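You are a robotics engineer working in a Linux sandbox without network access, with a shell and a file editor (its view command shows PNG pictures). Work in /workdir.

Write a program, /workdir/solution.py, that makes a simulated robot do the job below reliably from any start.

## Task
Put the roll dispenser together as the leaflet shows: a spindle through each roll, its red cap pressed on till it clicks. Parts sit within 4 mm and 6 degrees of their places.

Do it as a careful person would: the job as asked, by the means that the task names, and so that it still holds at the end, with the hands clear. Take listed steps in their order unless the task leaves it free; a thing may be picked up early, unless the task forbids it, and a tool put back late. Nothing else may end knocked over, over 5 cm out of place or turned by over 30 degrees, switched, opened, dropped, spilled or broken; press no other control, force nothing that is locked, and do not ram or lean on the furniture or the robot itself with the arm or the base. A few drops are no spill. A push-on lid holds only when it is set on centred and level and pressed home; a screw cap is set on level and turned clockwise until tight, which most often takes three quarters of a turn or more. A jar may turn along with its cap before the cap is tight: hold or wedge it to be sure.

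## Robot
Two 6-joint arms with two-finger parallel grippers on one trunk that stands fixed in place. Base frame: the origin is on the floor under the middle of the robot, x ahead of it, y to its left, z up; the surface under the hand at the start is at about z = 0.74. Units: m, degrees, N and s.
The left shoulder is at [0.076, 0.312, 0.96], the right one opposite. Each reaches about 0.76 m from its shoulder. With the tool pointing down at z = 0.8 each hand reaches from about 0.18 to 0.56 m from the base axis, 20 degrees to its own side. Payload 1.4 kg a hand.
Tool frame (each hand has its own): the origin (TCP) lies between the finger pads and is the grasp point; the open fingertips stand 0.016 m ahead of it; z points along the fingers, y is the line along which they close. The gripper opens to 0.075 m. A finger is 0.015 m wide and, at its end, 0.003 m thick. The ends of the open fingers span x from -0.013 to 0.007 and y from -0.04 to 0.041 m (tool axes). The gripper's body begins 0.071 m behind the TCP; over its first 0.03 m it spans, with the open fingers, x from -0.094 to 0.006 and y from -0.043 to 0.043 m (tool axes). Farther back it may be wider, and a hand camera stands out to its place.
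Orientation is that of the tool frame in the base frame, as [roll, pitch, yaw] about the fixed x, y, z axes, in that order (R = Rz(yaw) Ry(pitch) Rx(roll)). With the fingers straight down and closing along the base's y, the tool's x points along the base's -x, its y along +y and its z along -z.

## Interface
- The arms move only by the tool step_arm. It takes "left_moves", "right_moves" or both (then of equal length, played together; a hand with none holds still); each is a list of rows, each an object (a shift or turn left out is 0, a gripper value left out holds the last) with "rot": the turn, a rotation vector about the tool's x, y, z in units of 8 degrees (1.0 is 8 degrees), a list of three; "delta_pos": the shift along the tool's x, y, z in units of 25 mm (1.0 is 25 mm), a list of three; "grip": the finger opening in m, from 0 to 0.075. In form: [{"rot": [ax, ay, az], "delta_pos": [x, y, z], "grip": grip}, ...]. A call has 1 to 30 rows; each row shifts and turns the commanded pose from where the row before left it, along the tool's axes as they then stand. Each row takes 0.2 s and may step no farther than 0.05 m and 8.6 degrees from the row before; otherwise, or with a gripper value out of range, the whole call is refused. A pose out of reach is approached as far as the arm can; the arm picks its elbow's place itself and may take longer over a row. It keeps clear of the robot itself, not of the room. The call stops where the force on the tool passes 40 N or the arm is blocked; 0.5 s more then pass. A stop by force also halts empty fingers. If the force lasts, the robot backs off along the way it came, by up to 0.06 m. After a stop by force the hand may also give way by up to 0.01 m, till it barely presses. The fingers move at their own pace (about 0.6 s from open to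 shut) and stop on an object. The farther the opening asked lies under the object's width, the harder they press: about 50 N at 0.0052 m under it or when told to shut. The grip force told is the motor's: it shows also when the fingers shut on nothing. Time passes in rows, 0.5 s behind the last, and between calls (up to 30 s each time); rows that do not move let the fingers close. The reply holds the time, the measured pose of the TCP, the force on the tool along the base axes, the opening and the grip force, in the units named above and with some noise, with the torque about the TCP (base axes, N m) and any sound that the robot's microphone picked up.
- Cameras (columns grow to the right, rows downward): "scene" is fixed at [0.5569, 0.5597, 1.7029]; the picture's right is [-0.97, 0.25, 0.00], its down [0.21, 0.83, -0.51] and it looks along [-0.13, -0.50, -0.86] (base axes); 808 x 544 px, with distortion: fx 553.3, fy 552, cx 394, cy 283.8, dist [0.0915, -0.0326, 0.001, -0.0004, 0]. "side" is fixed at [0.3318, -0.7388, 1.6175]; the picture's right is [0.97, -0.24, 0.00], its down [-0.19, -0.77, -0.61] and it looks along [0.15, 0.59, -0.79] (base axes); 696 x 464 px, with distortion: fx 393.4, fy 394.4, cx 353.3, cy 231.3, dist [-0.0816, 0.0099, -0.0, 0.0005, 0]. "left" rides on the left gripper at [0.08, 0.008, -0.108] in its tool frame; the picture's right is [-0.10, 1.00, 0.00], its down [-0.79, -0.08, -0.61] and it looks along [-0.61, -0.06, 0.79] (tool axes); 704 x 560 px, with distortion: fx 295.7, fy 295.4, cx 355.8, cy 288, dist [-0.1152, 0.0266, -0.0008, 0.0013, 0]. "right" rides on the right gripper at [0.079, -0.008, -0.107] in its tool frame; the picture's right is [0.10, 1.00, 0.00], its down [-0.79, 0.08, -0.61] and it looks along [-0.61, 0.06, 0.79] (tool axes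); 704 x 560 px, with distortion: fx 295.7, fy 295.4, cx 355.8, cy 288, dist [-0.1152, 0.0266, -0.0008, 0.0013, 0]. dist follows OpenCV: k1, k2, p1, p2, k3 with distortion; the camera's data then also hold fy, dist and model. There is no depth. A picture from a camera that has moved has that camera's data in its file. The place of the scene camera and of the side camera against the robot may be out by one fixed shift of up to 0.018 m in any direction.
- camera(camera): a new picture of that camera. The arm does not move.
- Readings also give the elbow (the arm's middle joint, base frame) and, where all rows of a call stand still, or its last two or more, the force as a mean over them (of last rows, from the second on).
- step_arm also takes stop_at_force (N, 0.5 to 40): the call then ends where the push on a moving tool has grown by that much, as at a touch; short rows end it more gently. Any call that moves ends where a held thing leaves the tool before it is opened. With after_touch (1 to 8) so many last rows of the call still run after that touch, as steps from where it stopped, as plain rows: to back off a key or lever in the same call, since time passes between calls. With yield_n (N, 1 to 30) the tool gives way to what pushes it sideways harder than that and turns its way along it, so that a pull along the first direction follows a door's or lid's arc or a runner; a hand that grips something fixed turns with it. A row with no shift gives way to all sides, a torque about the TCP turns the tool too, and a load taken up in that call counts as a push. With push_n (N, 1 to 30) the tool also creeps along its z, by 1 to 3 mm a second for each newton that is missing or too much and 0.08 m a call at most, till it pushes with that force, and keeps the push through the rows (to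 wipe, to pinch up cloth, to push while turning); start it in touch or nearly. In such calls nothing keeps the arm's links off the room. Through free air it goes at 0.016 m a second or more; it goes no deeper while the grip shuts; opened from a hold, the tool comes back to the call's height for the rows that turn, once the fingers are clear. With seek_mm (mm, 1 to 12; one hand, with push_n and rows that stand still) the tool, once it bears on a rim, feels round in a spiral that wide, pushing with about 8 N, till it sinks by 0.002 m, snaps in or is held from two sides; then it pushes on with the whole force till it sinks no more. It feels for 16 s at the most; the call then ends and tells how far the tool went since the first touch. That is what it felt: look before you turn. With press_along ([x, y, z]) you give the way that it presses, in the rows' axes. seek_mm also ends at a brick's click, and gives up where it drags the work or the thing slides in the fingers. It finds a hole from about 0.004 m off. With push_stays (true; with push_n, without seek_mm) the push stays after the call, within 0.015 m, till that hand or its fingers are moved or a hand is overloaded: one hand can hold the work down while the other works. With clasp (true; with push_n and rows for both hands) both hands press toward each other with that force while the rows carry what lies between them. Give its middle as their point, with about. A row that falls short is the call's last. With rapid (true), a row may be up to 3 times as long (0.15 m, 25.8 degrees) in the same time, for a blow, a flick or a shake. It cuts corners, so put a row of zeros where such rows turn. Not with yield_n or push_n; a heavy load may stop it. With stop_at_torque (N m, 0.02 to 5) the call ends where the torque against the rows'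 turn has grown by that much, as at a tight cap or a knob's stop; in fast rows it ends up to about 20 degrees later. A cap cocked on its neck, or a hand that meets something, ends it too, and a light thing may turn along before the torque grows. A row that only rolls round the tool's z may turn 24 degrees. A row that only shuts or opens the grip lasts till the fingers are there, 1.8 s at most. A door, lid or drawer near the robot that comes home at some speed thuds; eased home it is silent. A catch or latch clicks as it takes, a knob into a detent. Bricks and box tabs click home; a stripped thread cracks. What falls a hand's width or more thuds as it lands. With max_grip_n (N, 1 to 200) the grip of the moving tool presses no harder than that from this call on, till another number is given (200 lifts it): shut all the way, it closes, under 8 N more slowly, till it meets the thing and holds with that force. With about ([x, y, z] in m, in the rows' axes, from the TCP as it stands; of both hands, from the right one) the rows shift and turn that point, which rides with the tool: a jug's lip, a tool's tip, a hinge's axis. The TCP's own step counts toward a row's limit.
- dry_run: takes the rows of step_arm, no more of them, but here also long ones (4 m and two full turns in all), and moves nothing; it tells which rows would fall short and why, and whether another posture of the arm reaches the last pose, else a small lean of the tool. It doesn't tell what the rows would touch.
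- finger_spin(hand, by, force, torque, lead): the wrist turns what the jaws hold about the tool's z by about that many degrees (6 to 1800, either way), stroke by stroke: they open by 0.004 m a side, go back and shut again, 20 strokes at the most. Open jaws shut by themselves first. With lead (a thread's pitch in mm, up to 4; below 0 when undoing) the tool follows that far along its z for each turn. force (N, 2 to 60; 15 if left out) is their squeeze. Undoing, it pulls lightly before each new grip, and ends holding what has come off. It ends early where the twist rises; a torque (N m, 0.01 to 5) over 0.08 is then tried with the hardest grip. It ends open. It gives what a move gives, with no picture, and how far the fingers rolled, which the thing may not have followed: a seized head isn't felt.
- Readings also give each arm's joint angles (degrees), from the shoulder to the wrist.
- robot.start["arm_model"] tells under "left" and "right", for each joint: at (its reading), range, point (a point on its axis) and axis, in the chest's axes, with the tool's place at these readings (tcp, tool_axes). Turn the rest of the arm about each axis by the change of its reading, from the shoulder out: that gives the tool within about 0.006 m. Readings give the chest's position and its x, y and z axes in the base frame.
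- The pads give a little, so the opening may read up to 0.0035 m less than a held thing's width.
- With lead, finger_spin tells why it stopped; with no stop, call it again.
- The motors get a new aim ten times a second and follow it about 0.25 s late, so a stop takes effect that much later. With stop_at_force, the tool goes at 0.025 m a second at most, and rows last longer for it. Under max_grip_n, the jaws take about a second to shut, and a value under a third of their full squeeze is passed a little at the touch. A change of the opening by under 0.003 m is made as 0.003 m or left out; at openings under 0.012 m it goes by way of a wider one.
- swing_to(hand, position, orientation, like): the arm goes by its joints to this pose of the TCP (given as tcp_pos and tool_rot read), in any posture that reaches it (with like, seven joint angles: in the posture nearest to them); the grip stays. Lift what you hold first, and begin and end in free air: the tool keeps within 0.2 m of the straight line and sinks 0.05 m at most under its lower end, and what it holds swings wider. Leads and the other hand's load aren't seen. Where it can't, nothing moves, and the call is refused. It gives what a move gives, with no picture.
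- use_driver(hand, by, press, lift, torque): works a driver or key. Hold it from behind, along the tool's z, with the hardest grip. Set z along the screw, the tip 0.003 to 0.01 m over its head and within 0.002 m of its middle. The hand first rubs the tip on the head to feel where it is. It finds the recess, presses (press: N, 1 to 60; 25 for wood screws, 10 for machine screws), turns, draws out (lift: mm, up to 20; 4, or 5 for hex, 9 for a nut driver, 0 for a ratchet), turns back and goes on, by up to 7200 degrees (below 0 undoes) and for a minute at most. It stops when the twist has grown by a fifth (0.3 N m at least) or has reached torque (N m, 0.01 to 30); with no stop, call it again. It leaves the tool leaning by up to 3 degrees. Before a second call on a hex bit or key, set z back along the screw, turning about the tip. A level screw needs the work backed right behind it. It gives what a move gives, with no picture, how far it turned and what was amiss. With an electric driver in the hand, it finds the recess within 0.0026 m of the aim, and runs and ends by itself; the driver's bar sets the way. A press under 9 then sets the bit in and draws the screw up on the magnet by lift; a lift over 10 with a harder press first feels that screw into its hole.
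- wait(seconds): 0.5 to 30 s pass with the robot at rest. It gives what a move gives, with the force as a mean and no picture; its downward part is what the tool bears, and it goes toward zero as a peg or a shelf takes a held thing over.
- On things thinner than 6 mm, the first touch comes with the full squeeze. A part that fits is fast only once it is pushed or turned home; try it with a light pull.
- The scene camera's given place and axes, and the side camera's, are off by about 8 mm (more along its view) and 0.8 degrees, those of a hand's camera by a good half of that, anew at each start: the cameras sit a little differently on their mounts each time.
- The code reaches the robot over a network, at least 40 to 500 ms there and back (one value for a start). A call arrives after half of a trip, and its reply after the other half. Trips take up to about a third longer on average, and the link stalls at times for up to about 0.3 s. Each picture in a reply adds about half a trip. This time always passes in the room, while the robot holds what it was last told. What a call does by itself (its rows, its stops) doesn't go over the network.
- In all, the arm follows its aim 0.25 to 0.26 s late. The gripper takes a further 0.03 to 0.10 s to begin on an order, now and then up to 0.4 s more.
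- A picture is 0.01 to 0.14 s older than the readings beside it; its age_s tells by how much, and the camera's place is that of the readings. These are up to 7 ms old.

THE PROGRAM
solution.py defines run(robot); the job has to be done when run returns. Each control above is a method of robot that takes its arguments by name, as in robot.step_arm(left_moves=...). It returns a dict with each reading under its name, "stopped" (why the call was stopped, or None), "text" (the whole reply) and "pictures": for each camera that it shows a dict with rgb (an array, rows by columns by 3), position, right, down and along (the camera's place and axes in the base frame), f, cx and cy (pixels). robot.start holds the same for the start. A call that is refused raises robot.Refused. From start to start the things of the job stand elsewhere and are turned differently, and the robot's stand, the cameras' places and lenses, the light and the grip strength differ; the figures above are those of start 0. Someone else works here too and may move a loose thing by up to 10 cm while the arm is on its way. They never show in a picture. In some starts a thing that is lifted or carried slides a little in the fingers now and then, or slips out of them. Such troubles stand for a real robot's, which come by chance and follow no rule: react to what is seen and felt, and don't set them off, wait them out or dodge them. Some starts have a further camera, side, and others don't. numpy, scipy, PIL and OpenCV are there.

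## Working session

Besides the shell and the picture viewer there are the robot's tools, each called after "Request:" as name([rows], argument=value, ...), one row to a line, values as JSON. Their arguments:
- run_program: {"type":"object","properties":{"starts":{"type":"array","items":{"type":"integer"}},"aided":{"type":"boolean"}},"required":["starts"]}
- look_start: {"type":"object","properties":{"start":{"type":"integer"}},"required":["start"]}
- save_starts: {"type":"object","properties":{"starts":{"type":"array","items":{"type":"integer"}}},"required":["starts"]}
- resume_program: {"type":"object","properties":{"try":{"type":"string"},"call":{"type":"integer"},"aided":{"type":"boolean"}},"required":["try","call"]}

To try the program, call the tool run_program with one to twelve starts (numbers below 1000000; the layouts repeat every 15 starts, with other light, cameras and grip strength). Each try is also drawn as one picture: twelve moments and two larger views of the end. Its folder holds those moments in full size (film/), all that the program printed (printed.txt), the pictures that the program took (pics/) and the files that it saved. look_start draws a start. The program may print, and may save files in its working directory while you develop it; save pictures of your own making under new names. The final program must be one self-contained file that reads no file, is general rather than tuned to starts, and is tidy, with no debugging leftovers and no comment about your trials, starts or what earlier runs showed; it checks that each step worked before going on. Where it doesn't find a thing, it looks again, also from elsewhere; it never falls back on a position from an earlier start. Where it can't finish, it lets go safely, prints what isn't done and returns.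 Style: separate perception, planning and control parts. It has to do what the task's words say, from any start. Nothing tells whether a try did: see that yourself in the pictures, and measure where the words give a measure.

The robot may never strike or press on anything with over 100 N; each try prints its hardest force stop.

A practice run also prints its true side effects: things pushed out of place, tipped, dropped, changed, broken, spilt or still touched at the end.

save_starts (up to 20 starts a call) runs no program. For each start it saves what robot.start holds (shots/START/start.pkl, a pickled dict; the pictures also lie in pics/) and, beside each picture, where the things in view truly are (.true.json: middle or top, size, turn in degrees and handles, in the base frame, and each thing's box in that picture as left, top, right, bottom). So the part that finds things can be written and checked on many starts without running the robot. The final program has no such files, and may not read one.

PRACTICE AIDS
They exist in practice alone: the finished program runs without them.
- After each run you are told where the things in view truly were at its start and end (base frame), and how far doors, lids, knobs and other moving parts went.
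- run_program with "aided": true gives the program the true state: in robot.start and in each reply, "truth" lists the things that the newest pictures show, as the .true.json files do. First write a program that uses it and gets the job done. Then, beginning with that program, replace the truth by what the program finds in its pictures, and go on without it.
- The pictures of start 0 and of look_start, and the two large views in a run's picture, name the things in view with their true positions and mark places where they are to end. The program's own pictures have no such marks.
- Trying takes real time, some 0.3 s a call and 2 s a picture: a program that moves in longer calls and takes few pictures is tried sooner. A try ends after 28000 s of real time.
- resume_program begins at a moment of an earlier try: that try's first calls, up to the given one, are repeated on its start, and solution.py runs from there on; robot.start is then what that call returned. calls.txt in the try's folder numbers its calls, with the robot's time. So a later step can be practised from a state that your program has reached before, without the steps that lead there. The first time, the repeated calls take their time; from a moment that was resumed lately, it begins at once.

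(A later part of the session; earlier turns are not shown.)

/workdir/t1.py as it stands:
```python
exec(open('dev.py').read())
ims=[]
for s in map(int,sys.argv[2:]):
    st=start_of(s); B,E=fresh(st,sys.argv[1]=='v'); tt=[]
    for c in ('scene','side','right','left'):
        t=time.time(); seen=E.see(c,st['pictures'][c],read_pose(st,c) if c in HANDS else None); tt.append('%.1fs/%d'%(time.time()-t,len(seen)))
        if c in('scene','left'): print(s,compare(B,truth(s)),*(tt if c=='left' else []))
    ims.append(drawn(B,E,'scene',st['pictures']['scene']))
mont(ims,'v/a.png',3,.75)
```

```bash
cd /workdir; wc -l src/*.py dev.py build.py top.py t1.py; cat build.py; cat src/a_geom.py src/b_kin.py
```

```text
   126 src/a_geom.py
    83 src/b_kin.py
   254 src/c_shape.py
   182 src/d_belief.py
   180 src/e_view.py
   224 src/f_eyes.py
   231 src/g_plan.py
   250 src/h_work.py
   103 src/i_arms.py
    54 src/x_dev.py
    31 src/x_e1.py
    62 src/x_e2.py
   121 src/x_e3.py
    42 dev.py
     4 build.py
    31 top.py
     9 t1.py
  1987 total
import sys,glob
files=sorted(glob.glob('/workdir/src/[a-w]_*.py'))+['/workdir/src/'+a for a in sys.argv[1:]]
open('/workdir/solution.py','w').write('\n\n'.join(open(f).read().strip('\n')+'\n' for f in files))
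compile(open('/workdir/solution.py').read(),'solution.py','exec')
"""Assembles the roll dispenser: three rolls, three spindles, three caps and the guide bar.

The parts of this file: geometry, kinematics, shapes, perception, planning, control, the job.
Lengths are in metres and angles in radians; poses are 4 x 4 matrices in the base frame.
"""
import functools
import itertools
from collections import namedtuple

import cv2
import numpy as np
from scipy.spatial import ConvexHull, cKDTree
from scipy.spatial.transform import Rotation

# ======================================================================================
# Geometry
# ======================================================================================
MM = 0.001
DEG = np.pi / 180
EX, EY, EZ = np.eye(3)
TABLE = 0.74
norm = np.linalg.norm


def unit(v):
    v = np.asarray(v, float)
    return v / np.maximum(norm(v, axis=-1, keepdims=True), 1e-12)


def turn(vector):
    """Rotation matrix of a rotation vector."""
    return cv2.Rodrigues(np.asarray(vector, float))[0]


def turn_vector(R):
    return Rotation.from_matrix(R).as_rotvec()


def pose(p=(0, 0, 0), R=None):
    T = np.eye(4)
    T[:3, 3] = p
    if R is not None:
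        T[:3, :3] = R
    return T


def spun(vector):
    return pose(R=turn(vector))


def flat_pose(x, y, z, yaw):
    return pose((x, y, z), turn(EZ * yaw))


def inverse(T):
    return pose(-T[:3, :3].T @ T[:3, 3], T[:3, :3].T)


def apply(T, points):
    return np.asarray(points) @ T[:3, :3].T + T[:3, 3]


def shifted(T, shift):
    T = np.array(T)
    T[..., :3, 3] += shift
    return T


def nudged(T, twist):
    """T shifted by twist[:3] and turned about its own origin by twist[3:] (outer axes)."""
    return pose(T[:3, 3] + twist[:3], turn(twist[3:]) @ T[:3, :3])


def twist_between(A, B):
    """The twist with nudged(A, twist) == B."""
    return np.r_[B[:3, 3] - A[:3, 3], turn_vector(B[:3, :3] @ A[:3, :3].T)]


def twist_turn(R):
    """The matrix that turns both halves of a twist."""
    return np.kron(np.eye(2), R)


def twist_carry(lever):
    """The matrix that gives a rigid body's twist at a point that lies by the lever from its origin."""
    M = np.eye(6)
    M[:3, 3:] = np.cross(np.eye(3), lever).T
    return M


def spread(shift, angle):
    """Covariance of a twist from standard deviations in mm and degrees (one or three of each)."""
    return np.diag(np.r_[np.ones(3) * shift * MM, np.ones(3) * angle * DEG] ** 2)


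def heading(T):
    return np.arctan2(T[1, 0], T[0, 0])


def levelled(T):
    """A round thing's pose, rolled about its x axis till its y axis is level."""
    across = np.cross(EZ, T[:3, 0])
    if norm(across) < 0.05:
        return T
    return pose(T[:3, 3], np.c_[T[:3, 0], unit(across), np.cross(T[:3, 0], unit(across))])


def wrap(angle, period=2 * np.pi):
    return (angle + period / 2) % period - period / 2


def ramp(value, low, high):
    return np.clip((value - low) / (high - low), 0, 1)


def lattice(*axes):
    return np.array(list(itertools.product(*axes)), float)


def line_of_poses(A, B, step, angle_step=6 * DEG):
    """Evenly spaced poses from A (left out) to B."""
    twist = twist_between(A, B)
    count = max(1, int(np.ceil(max(norm(twist[:3]) / step, norm(twist[3:]) / angle_step))))
    return [nudged(A, twist * k / count) for k in range(1, count + 1)]


# ======================================================================================
# Kinematics
# ======================================================================================
SIDE = {'left': 1.0, 'right': -1.0}
HANDS = tuple(SIDE)
OTHER = {'left': 'right', 'right': 'left'}
SHOULDER_OFFSET, UPPER_ARM, FOREARM, WRIST_DROP = 0.02, 0.264, (0.245, 0.06), 0.074
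ELBOW_KINK = np.arctan2(FOREARM[1], FOREARM[0])
WRIST_IN_TOOL = np.array([-0.044, 0.0, -0.1663])
TOOL_DOWN = np.diag([-1.0, 1.0, -1.0])
JOINT_LOW = np.array([-110, -60, 2, -88, -88, -118]) * DEG
JOINT_HIGH = np.array([110, 118, 175, 88, 88, 118]) * DEG
JOINT_STIFFNESS = np.array([200.0, 200.0, 200.0, 11.0, 11.0, 11.0])
OPEN = 0.075


def shoulder(hand):
    return np.array([0.06, 0.3 * SIDE[hand], 0.96])


def chain(q):
    """The tool's pose, and a point on and the direction of each joint's axis, seen from the shoulder."""
    R = turn(EZ * q[0])
    pitch_axis = R[:, 1]
    points = [np.zeros(3), R[:, 0] * SHOULDER_OFFSET]
    R = R @ turn(EY * q[1])
    points.append(points[-1] + R[:, 2] * UPPER_ARM)
    R = R @ turn(EY * (q[2] - np.pi / 2))
    points.append(points[-1] + R[:, 0] * FOREARM[0] + R[:, 2] * FOREARM[1])
    R = R @ turn(EY * (q[3] - np.pi / 2))
    wrist, yaw_axis = points[-1] - R[:, 2] * WRIST_DROP, R[:, 0]
    R = R @ turn(EX * q[4])
    roll_axis = R[:, 2]
    R = R @ turn(EZ * q[5]) @ TOOL_DOWN
    axes = [EZ, pitch_axis, pitch_axis, pitch_axis, yaw_axis, roll_axis]
    return pose(wrist - R @ WRIST_IN_TOOL, R), np.array(points + [wrist, wrist]), np.array(axes)


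def solve_joints(T):
    """Joint angles for one pose or a stack of poses seen from the shoulder (elbow straight if too far)."""
    R = T[..., :3, :3]
    w = T[..., :3, 3] + R @ WRIST_IN_TOOL
    q1 = np.arctan2(w[..., 1], w[..., 0])
    out = np.stack([np.cos(q1), np.sin(q1), 0 * q1], -1)
    up = -R[..., :, 2]
    q5 = np.arcsin(np.clip(-(up * np.cross(EZ, out)).sum(-1), -1, 1))
    lean = np.arctan2((up * out).sum(-1), up[..., 2])
    yaw_axis = out * np.cos(lean)[..., None] - EZ * np.sin(lean)[..., None]
    q6 = np.arctan2((-R[..., :, 0] * np.cross(up, yaw_axis)).sum(-1), (-R[..., :, 0] * yaw_axis).sum(-1))
    r = np.hypot(w[..., 0], w[..., 1]) - SHOULDER_OFFSET + WRIST_DROP * np.sin(lean)
    z = w[..., 2] + WRIST_DROP * np.cos(lean)
    fore = np.hypot(*FOREARM)
    bend = np.arccos(np.clip((r * r + z * z - UPPER_ARM ** 2 - fore ** 2) / (2 * UPPER_ARM * fore), -1, 1))
    q2 = np.arctan2(r, z) - np.arctan2(fore * np.sin(bend), UPPER_ARM + fore * np.cos(bend))
    q3 = bend + ELBOW_KINK
    return np.stack([q1, q2, q3, lean + np.pi - q2 - q3, q5, q6], -1)


def joint_room(q):
    """How far the joints stay from their limits and the elbow from being straight."""
    return np.minimum(np.minimum(q - JOINT_LOW, JOINT_HIGH - q).min(-1), (q[..., 2] - ELBOW_KINK - 14 * DEG) / 2)


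def mount_gap(tools):
    """Roughly how far the hand stays, at each of the poses, from the platform and the arms' feet."""
    corners = np.array([(104, 0, -116), (0, 45, -85), (0, -45, -85), (-94, 45, -85), (-94, -45, -85), (-44, 0, -166)])
    x, y, z = np.moveaxis(tools[..., :3, :3] @ corners.T * MM + tools[..., :3, 3:], -2, 0)
    gaps = np.maximum(np.minimum(np.maximum(x - 0.17, z - 0.86), x - 0.11), np.abs(y) - 0.44)
    return (gaps - (0, 0, 0, 0, 0, 0.04)).min(-1)


def arm_balls(points):
    """Centres and radii of balls that cover an arm down to its wrist."""
    chainline = [(points[1], points[2], 6, 0.045), (points[2], points[3], 6, 0.045), (points[3], points[4], 3, 0.045)]
    return (np.vstack([np.linspace(a, b, count) for a, b, count, _ in chainline]),
            np.concatenate([np.full(count, radius) for _, _, count, radius in chainline]))


def tool_turn(azimuth=0.0, lean=0.0, spin=0.0):
    """Fingers down, spun about their axis, then leant outward along the given azimuth."""
    return turn(EZ * azimuth) @ turn(EY * -lean) @ turn(EZ * spin) @ TOOL_DOWN
```

```bash
cd /workdir; cat src/c_shape.py src/d_belief.py
```

```text
# ======================================================================================
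# Shapes of the parts and of the gripper (drawn in mm)
# ======================================================================================
PALE, GREY, DARK, RED, GREEN, BROWN, BLUE = range(7)
Outline = namedtuple('Outline', 'point tangent outward colour')


class Shape:
    """Convex pieces (for hiding and for clearance) and the edges that a camera can see."""

    def __init__(self, spacing=3.0):
        self.spacing = spacing * MM
        self.corners, self.creases, self.tubes, self.patches = [], [], [], []

    def bulk(self, corners):
        """A convex piece whose edges are not looked for."""
        self.corners.append(np.array(corners, float) * MM)
        return self

    def hull(self, corners, colour):
        """A convex piece with sharp edges."""
        corners = self.bulk(corners).corners[-1]
        planes = self.planes_of(corners)
        touches = np.abs(corners @ planes[:, :3].T + planes[:, 3]) < 1e-7
        for i, j in itertools.combinations(range(len(corners)), 2):
            normals = planes[touches[i] & touches[j], :3]
            if len(normals) == 2 and normals[0] @ normals[1] < 0.9:
                for point in self.along(corners[i], corners[j]):
                    self.creases.append((point, unit(corners[j] - corners[i]), *normals, np.zeros(3), colour, True))
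        return self

    def prism(self, xs, section, colour):
        return self.hull([(x, y, z) for x in xs for y, z in section], colour)

    def turned(self, profile, T=np.eye(4)):
        """A round piece about T's x axis: (x, radius, colour from there on), outside to the left of the line."""
        colours = [entry[2] for entry in profile]
        profile = np.array([entry[:2] for entry in profile], float) * MM
        steps = unit(np.diff(profile, axis=0))
        normals = np.c_[-steps[:, 1], steps[:, 0]]
        origin, axis = T[:3, 3], T[:3, 0]

        def spokes(count):
            angles = np.arange(count) * 2 * np.pi / count
            return np.outer(np.cos(angles), T[:3, 1]) + np.outer(np.sin(angles), T[:3, 2])
        for k, (x, r) in enumerate(profile[1:-1]):
            colour, away = colours[k + 1], np.zeros(3)
            if normals[k] @ normals[k + 1] > 0.999:
                colour, away = (colours[k], axis) if colour == GREY else (colour, -axis)
            for spoke in spokes(20 if r < 7 * MM else 36):
                before, after = normals[k:k + 2] @ [axis, spoke]
                point = origin + x * axis + r * spoke
                self.creases.append((point, np.cross(axis, spoke), before, after, away, colour, False))
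        for (x0, r0), (x1, r1), colour in zip(profile, profile[1:], colours):
            if r0 == r1 and x1 > x0:
                self.tubes.append((self.along(origin + x0 * axis, origin + x1 * axis), axis, r0, colour))
        widest = profile[profile[:, 1] == profile[:, 1].max()][[0, -1]]
        return self.bulk(np.vstack([origin + x * axis + r * spokes(12) for x, r in widest]) / MM)

    def patch(self, xs, ys, zs, colour):
        """Points inside the thing that show this colour from all sides."""
        self.patches.append((lattice(xs, ys, zs) * MM, colour))
        return self

    def along(self, a, b):
        count = max(1, int(norm(b - a) / self.spacing + 0.37))
        return a + np.outer((np.arange(count) + 0.5) / count, b - a)

    @staticmethod
    def planes_of(corners):
        planes = ConvexHull(corners).equations
        return planes[np.unique(planes.round(6) + 0.0, axis=0, return_index=True)[1]]

    def done(self):
        """Packs the pieces into one array and drops the edges where two of them join."""
        planes = [self.planes_of(corners) for corners in self.corners]
        self.planes = np.array([np.resize(p, (max(map(len, planes)), 4)) for p in planes])
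        self.low, self.high = np.vstack(self.corners).min(0), np.vstack(self.corners).max(0)
        if self.creases:
            point, tangent, n1, n2, away, colour, may_join = (np.array(c) for c in zip(*self.creases))
            apart = 0.3 * MM * unit(n1 - n2)
            keep = ~may_join | (np.minimum(self.distance(point + apart), self.distance(point - apart)) > -0.05 * MM)
            self.creases = [c[keep] for c in (point, tangent, n1, n2, away, colour)]
        return self

    def skin(self, spacing):
        """Points on the pieces' faces, about this far apart."""
        points = []
        for corners in self.corners:
            for face in corners[ConvexHull(corners).simplices]:
                count = int(norm(face - np.roll(face, 1, 0), axis=1).max() / spacing * 1.5) + 2
                shares = lattice(*[np.linspace(0, 1, count)] * 2)
                shares = shares[shares.sum(1) < 1.001]
                points.append(face[0] + shares @ (face[1:] - face[0]))
        points = np.vstack(self.corners + points)
        first = np.unique(np.round(points / spacing), axis=0, return_index=True)[1]
        return np.unique(np.vstack(self.corners + [points[first]]), axis=0)

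    def distance(self, points):
        """Distance of points from the nearest piece (never too large; below zero inside)."""
        flat = self.planes.reshape(-1, 4)
        heights = flat[:, :3] @ points.T + flat[:, 3:]
        return heights.reshape(*self.planes.shape[:2], len(points)).max(1).min(0)

    def hides(self, points, eye, grown=-0.3 * MM):
        """Which points lie behind a piece as seen from the eye."""
        rays = eye - points
        cuts = (np.array([self.low - 3 * MM, self.high + 3 * MM])[:, None] - points) / np.where(rays == 0, 1e-9, rays)
        hidden = np.maximum(cuts.min(0).max(1), 0) < np.minimum(cuts.max(0).min(1), 1)
        flat = self.planes.reshape(-1, 4)
        size = (hidden.sum(), *self.planes.shape[:2])
        height = (points[hidden] @ flat[:, :3].T + flat[:, 3] - grown).reshape(size)
        slope = (rays[hidden] @ flat[:, :3].T).reshape(size)
        cut = -height / np.where(np.abs(slope) < 1e-9, 1e-9, slope)
        enter = np.where(slope <= -1e-9, cut, 0).max(2)
        leave = np.where(slope > -1e-9, cut, 1).min(2)
        hidden[hidden] = (np.maximum(enter, 0) < leave).any(1)
        return hidden

    def outline(self, eye):
        """The edge points that show from the eye; outward leads off their colour, and is zero for mere folds."""
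        point, tangent, n1, n2, away, colour = self.creases
        view = unit(eye - point)
        facing = np.sort(np.c_[(view * n1).sum(1), (view * n2).sum(1)])
        rim = facing[:, 0] < 0
        seen = np.where(rim, facing[:, 1] > 0.05, facing[:, 0] > 0.1)
        parts = [(point[seen], tangent[seen], (unit(n1 + n2) * rim[:, None] + away)[seen], colour[seen])]
        for centres, axis, radius, colour in self.tubes:
            toward = eye - centres[0] - axis * (axis @ (eye - centres[0]))
            ratio = radius / norm(toward)
            for sign in (1, -1) if ratio < 0.9 else ():
                out = ratio * unit(toward) + sign * np.sqrt(1 - ratio ** 2) * np.cross(axis, unit(toward))
                same = np.ones((len(centres), 1))
                parts.append((centres + radius * out, same * axis, same * out, np.full(len(centres), colour)))
        edges = Outline(*(np.concatenate(c) for c in zip(*parts)))
        return subset(edges, ~self.hides(edges.point, eye))


def subset(edges, keep):
    return Outline(*(column[keep] for column in edges))


UPRIGHT = turn(EY * -np.pi / 2)
CRADLES = (0.076, 0.016, -0.044)
AXIS_HEIGHT, WALL, PLATE_TOP, PEG_ROW = 0.0355, 0.113, 0.013, -0.089
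SPINDLE_HALF, KNOB_FACE, CAP_HALF = 0.133, 0.111, 0.012


def frame_shape():
    """Origin under the plate's middle, x toward the knobs, y away from the pegs."""
    shape = Shape(4.0).hull(lattice((-113, 113), (-104, 104), (0, 13)), GREY)
    ends = [-74] + [y / MM + d for y in CRADLES[::-1] for d in (-7.5, 7.5)] + [104]
    for side in (1, -1):
        xs = (side * 105, side * 113)
        shape.hull(lattice(xs, (-74, 104), (13, 28.4)), GREY)
        for a, b in zip(ends[::2], ends[1::2]):
            shape.prism(xs, [(a, 28.4), (b, 28.4), (b, 54), (b - 4, 58), (a + 4, 58), (a, 54)], GREY)
        peg = pose((side * 0.09, PEG_ROW, 0), UPRIGHT)
        shape.turned([(13, 4, GREY), (28, 4, GREY), (31, 2.3, GREY), (31, 0, GREY)], peg)
        for y in CRADLES:
            rail = [(y / MM + side * d, z) for d, z in [(9.5, 13), (20, 24.1), (24.1, 24.1), (13, 13)]]
            shape.prism((-80, 80), rail, GREY)
    shape.patch((-107, 0, 107), range(-60, 101, 32), [12], PALE)
    return shape.patch(range(-99, 100, 33), [-95], [12], PALE).done()


def roll_shape(colour):
    """A card core, and a pale label with two green stripes round the middle."""
    wrapper = GREY if colour == PALE else colour
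    label = [(-25.3, 22, GREY), (-23, 22, GREEN), (-20, 22, GREY), (20, 22, GREEN), (23, 22, GREY), (25.3, 22, wrapper)]
    profile = [(-70, 12, BROWN), (-100, 12, BROWN), (-100, 22, wrapper), *(label[1:-1] if colour == PALE else label),
               (100, 22, wrapper), (100, 12, BROWN), (70, 12, BROWN)]
    return Shape().turned(profile).patch((-92, -65, -38, 38, 65, 92), (-14, 14), [0], colour).done()


def spindle_shape():
    """x points from the tip to the knob."""
    shaft = [(-133, 0), (-133, 3.1), (-128.4, 6), (111, 6)]
    knob = [(111, 6), (111, 12.6), (112, 13.6), (132, 13.6), (133, 12.6), (133, 0)]
    shape = Shape().turned([(x, r, GREY) for x, r in shaft]).turned([(x, r, DARK) for x, r in knob])
    return shape.patch(range(-125, 101, 25), [0], [0], GREY).patch((117, 127), (-7, 7), [0], DARK).done()


def cap_shape():
    """x points out of the bore."""
    profile = [(-12, 0), (-12, 12), (-10.2, 13.8), (12, 13.8), (12, 0)]
    return Shape().turned([(x, r, RED) for x, r in profile]).patch((-8, 8), (-9, 0, 9), [0], RED).done()


def bar_shape():
    shape = Shape(4.0).hull(lattice((-110, 110), (-10, 10), (-11, 11)), GREY)
    for x, side in itertools.product((-0.09, 0.09), (1, -1)):
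        hole = pose((x, 0, 0), turn(EY * side * np.pi / 2))
        shape.turned([(11, 6, GREY), (11, 5, GREY), (6, 5, GREY)], hole).corners.pop()
    return shape.patch(range(-105, 106, 30), (-5, 5), [0], GREY).done()


def rest_shape():
    """Origin under the board's middle; the spindles lie along x, in three pairs of V blocks."""
    shape = Shape(4.0).hull(lattice((-100, 100), (-80, 80), (0, 5)), BROWN)
    for x, y, side in itertools.product((-80, 80), (-60, 0, 60), (1, -1)):
        section = [(2, 5), (2, 15), (12, 24), (16, 22), (16, 5)]
        shape.bulk([(x + dx, y + side * dy, z) for dx in (-6, 6) for dy, z in section])
    return shape.patch(range(-90, 91, 45), (-75, -30, 30, 75), [5], BROWN).done()


def leaflet_shape():
    """Origin under the middle of the sheet's lower edge, y to the back."""
    shape = Shape(8.0).prism((-210, 210), [(0, 0), (1, 0), (151, 265), (150, 265)], PALE)
    shape.bulk([(x, y, z) for x in (-205, 205) for y, z in [(10, 0), (193, 0), (128, 212)]])
    for share in (0.04, 0.3, 0.6):
        shape.patch(range(-195, 196, 65), [150 * share], [265 * share], PALE)
    return shape.done()


@functools.lru_cache(maxsize=None)
def mount_shape():
    """The robot's platform, with its pole and the arms' feet, in the base frame."""
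    shape = Shape().bulk(lattice((-80, 170), (-440, 440), (800, 860)))
    for x, y, top in ((60, 300, 1000), (60, -300, 1000), (-25, 0, 1700)):
        shape.bulk(lattice((x - 38, x + 38), (y - 38, y + 38), (860, top)))
    return shape.done()


FINGER_FRONT = [(6.1, 23.0, -48), (6.1, 14.6, -28), (5.3, 7.6, -9), (6, 4.9, 4), (6, 2.7, 16), (6, 0, 16)]
FINGER_BACK = [(-5.4, 0, 16), (-21.8, 0.15, -3), (-40.5, 1.6, -23)]


@functools.lru_cache(maxsize=None)
def gripper_shape(opening):
    """The hand in the tool frame with its camera as the last piece; opening in whole mm."""
    sections = [(16, -6, 2.7), (-9, -28, 7.6), (-30, -48, 15.5), (-50, -92, 24), (-72, -94, 24)]
    shape = Shape()
    for side, pair in itertools.product((1, -1), zip(sections, sections[1:])):
        shape.bulk([(x, side * (opening / 2 + y), z) for z, back, thick in pair for x in (back, 6) for y in (0, thick)])
    shape.bulk(lattice((-94, 8), (-45, 45), (-101, -72))).bulk(lattice((-10, 8), (-45, 45), (-72, -63)))
    shape.bulk([(-44 + 34 * np.cos(a), 34 * np.sin(a), z) for a in np.arange(8) * np.pi / 4 for z in (-101, -170)])
    return shape.bulk([*lattice([-12], (-6, 6), (-138, -120)), *lattice((66, 104), (-24, 24), (-138, -94))]).done()


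class FingerEdges:
    """The fingers' silhouette, which shows a hand's camera where it sits on the hand."""

    def __init__(self, opening):
        line = np.array(FINGER_FRONT + FINGER_BACK) * MM + EY * opening / 2
        pairs = [(a * (1, side, 1), b * (1, side, 1), side) for side in (1, -1) for a, b in zip(line, line[1:])]
        self.parts = [(p, unit(b - a), side) for a, b, side in pairs for p in Shape(2.0).along(a, b)]

    def outline(self, eye):
        point, tangent, side = (np.array(c) for c in zip(*self.parts))
        outward = unit(np.cross(tangent, eye - point)) * side[:, None]
        return Outline(point, tangent, outward, np.full(len(point), DARK))


# ======================================================================================
# Perception: the estimate of where everything is
# ======================================================================================
ROLLS = ('green roll', 'white roll', 'brown roll')
SPINDLES = ('spindle 1', 'spindle 2', 'spindle 3')
CAPS = ('cap 1', 'cap 2', 'cap 3')
THINGS = ('frame', 'rest', *ROLLS, *SPINDLES, 'leaflet', 'bar', *CAPS)
FIXED_CAMERAS = ('scene', 'side')
ARM_SLACK = spread(0.9, 0.13)


def make_shapes():
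    return {'frame': frame_shape(), 'rest': rest_shape(), 'bar': bar_shape(), 'leaflet': leaflet_shape(),
            **dict(zip(ROLLS, map(roll_shape, (GREEN, PALE, BROWN)))),
            **dict.fromkeys(SPINDLES, spindle_shape()), **dict.fromkeys(CAPS, cap_shape())}


def stance(name):
    """How a thing lies on the table, as its pose over the origin."""
    if name in SPINDLES:
        return pose((0, 0, TABLE + 0.010), turn(EY * -1.8 * DEG))
    return pose((0, 0, TABLE + (0.022 if name in ROLLS else 0.0137 if name in CAPS else 0.011 if name == 'bar' else 0)))


def lying(shift, yaw):
    """Covariance of a thing on the table whose place (mm) and turn (degrees) are uncertain."""
    return spread((shift, shift, 0.4), (0.15, 0.15, yaw))


def grip_play(local, shift, angle):
    """Covariance of a held thing that may have slid and turned about the grasp point."""
    carry = twist_carry(local[:3, 3])
    return carry @ spread(shift, angle) @ carry.T


class Belief:
    """A tree of uncertain poses with one joint covariance (an iterated Kalman filter).

    Each arm has a shoulder, offsets of its joints' readings, some slack at the tool, which is
    forgotten as the arm moves, and a camera. A thing hangs on the table, a hand or another thing.
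    """

    def __init__(self):
        names = [f'{part} {hand}' for hand in HANDS for part in ('shoulder', 'joints', 'camera')]
        names += [*HANDS, *THINGS, *(f'camera {name}' for name in FIXED_CAMERAS)]
        self.slot = {name: slice(6 * k, 6 * k + 6) for k, name in enumerate(names)}
        self.cov = np.zeros((6 * len(names),) * 2)
        self.parent, self.local, self.read_joints, self.lost_at = {}, {}, {}, {}
        self.table_top = None
        self.opening = dict.fromkeys(HANDS, OPEN)
        self.shapes = make_shapes()
        for hand in HANDS:
            self.put(f'shoulder {hand}', None, pose(shoulder(hand)), spread(3, 0.4))
            self.put(f'joints {hand}', f'shoulder {hand}', np.zeros(6), np.eye(6) * (2.2 * DEG) ** 2)
            self.put(hand, f'joints {hand}', np.eye(4), ARM_SLACK)

    def put(self, name, parent, local, cov):
        """Sets a pose anew, with its covariance in the parent's axes."""
        slot = self.slot[name]
        self.parent[name], self.local[name] = parent, local
        self.cov[slot], self.cov[:, slot] = 0, 0
        self.cov[slot, slot] = cov

    def loosen(self, name, cov):
        self.cov[self.slot[name], self.slot[name]] += cov

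    def forget(self, name):
        """What hangs on a forgotten thing is known again once that is found."""
        if self.knows(name):
            self.lost_at[name] = self.pose(name)[:3, 3]
        self.parent.pop(name, None)

    def grasped(self, name, hand):
        """The closing jaws centre a thing between them and square it to their faces."""
        T = self.relative(name, hand)[0]
        if name != 'frame':
            along, across = unit(T[:3, 0] * (1, 0, 1)), EY if T[1, 1] > 0 else -EY
            T = pose(T[:3, 3] * (1, 0, 1), np.c_[along, across, np.cross(along, across)])
        self.put(name, hand, T, grip_play(T, (1.5, 0.5, 1.5), (0.7, 1.0, 0.5)))

    def laid_down(self, name):
        T = self.pose(name)
        self.put(name, None, flat_pose(*T[:2, 3], 0, heading(T)) @ stance(name), lying(3, 2))

    def load(self, hand):
        """The thing that the hand carries, or None."""
        return next(iter(self.children(hand)), None)

    def knows(self, name):
        return name is None or name in self.parent and self.knows(self.parent[name])

    def known(self):
        return [name for name in THINGS if self.knows(name)]

    def children(self, name):
        return [child for child in self.known() if self.parent[child] == name]

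    def set_reading(self, hand, tool):
        """Takes the tool's pose as the motors tell it."""
        q = solve_joints(shifted(tool, -shoulder(hand)))
        way = norm((q - self.read_joints.get(hand, q)) * (1, 1, 1, 0.5, 0.5, 0.2))
        self.read_joints[hand] = q
        if way > 0.1 * DEG:
            kept, slot = 0.9 * np.exp(-way / 0.25), self.slot[hand]
            self.local[hand] = nudged(np.eye(4), kept * twist_between(np.eye(4), self.local[hand]))
            self.cov[slot] *= kept
            self.cov[:, slot] *= kept
            self.loosen(hand, (1 - kept ** 2) * ARM_SLACK)
            self.loosen(f'joints {hand}', np.eye(6) * min(way, 0.5) * (0.04 * DEG) ** 2)

    def joints(self, hand):
        return self.read_joints[hand] + self.local[f'joints {hand}']

    def step(self, name):
        """A pose in its parent's frame, and the twist of it that each of its six states gives."""
        if not name.startswith('joints'):
            return self.local[name], np.eye(6)
        T, points, axes = chain(self.joints(name.split()[1]))
        return T, np.vstack([np.cross(axes, T[:3, 3] - points).T, axes.T])

    def pose(self, name):
        return np.eye(4) if name is None else self.pose(self.parent[name]) @ self.step(name)[0]

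    def locate(self, name):
        """A pose in the base frame, and its twist as a linear function of the state."""
        if name is None:
            return np.eye(4), np.zeros((6, len(self.cov)))
        outer, J = self.locate(self.parent[name])
        local, own = self.step(name)
        T = outer @ local
        J = twist_carry(T[:3, 3] - outer[:3, 3]) @ J
        J[:, self.slot[name]] += twist_turn(outer[:3, :3]) @ own
        return T, J

    def relative(self, name, base):
        """The same, seen from another pose of the tree."""
        (T, J), (B, K) = self.locate(name), self.locate(base)
        return inverse(B) @ T, twist_turn(B[:3, :3].T) @ (J - twist_carry(T[:3, 3] - B[:3, 3]) @ K)

    def expected(self, name, base):
        T, H = self.relative(name, base)
        return T, H @ self.cov @ H.T

    def surprise(self, name, camera, sighting):
        """Squared Mahalanobis distance of a sighting from what is expected."""
        T, cov = self.expected(name, camera)
        miss = sighting.weights @ twist_between(T, sighting.pose) + sighting.rest
        return miss @ np.linalg.solve(sighting.weights @ cov @ sighting.weights.T + np.eye(6), miss)

    def learn(self, name, camera, sighting):
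        before, change = dict(self.local), np.zeros(len(self.cov))
        for _ in range(3):
            T, H = self.relative(name, camera)
            H = sighting.weights @ H
            miss = sighting.weights @ twist_between(T, sighting.pose) + sighting.rest
            gain = np.linalg.solve(H @ self.cov @ H.T + np.eye(6), H @ self.cov).T
            change = gain @ (miss + H @ change)
            for key, value in before.items():
                step = change[self.slot[key]]
                self.local[key] = value + step if value.ndim == 1 else nudged(value, step)
        self.cov -= gain @ H @ self.cov
        self.cov = (self.cov + self.cov.T) / 2

    # ---- the arms as they truly stand ----
    def joints_for(self, hand, tools):
        """True joint angles that bring the tool to these poses, and the room that they leave."""
        tools = np.asarray(tools)
        q = solve_joints(inverse(self.pose(f'shoulder {hand}')) @ tools @ inverse(self.local[hand]))
        room = np.minimum(joint_room(q - self.local[f'joints {hand}']), (q[..., 2] - ELBOW_KINK - 10 * DEG) / 2)
        return q, np.minimum(room, (mount_gap(tools) - 5 * MM) * 0.4 * DEG / MM)

    def tool_at(self, hand, q):
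        return self.pose(f'shoulder {hand}') @ chain(q)[0] @ self.local[hand]

    def balls(self, hand, q=None):
        centres, radii = arm_balls(chain(self.joints(hand) if q is None else q)[1])
        return apply(self.pose(f'shoulder {hand}'), centres), radii

    def gripper(self, hand):
        return gripper_shape(round(self.opening[hand] / MM))
```

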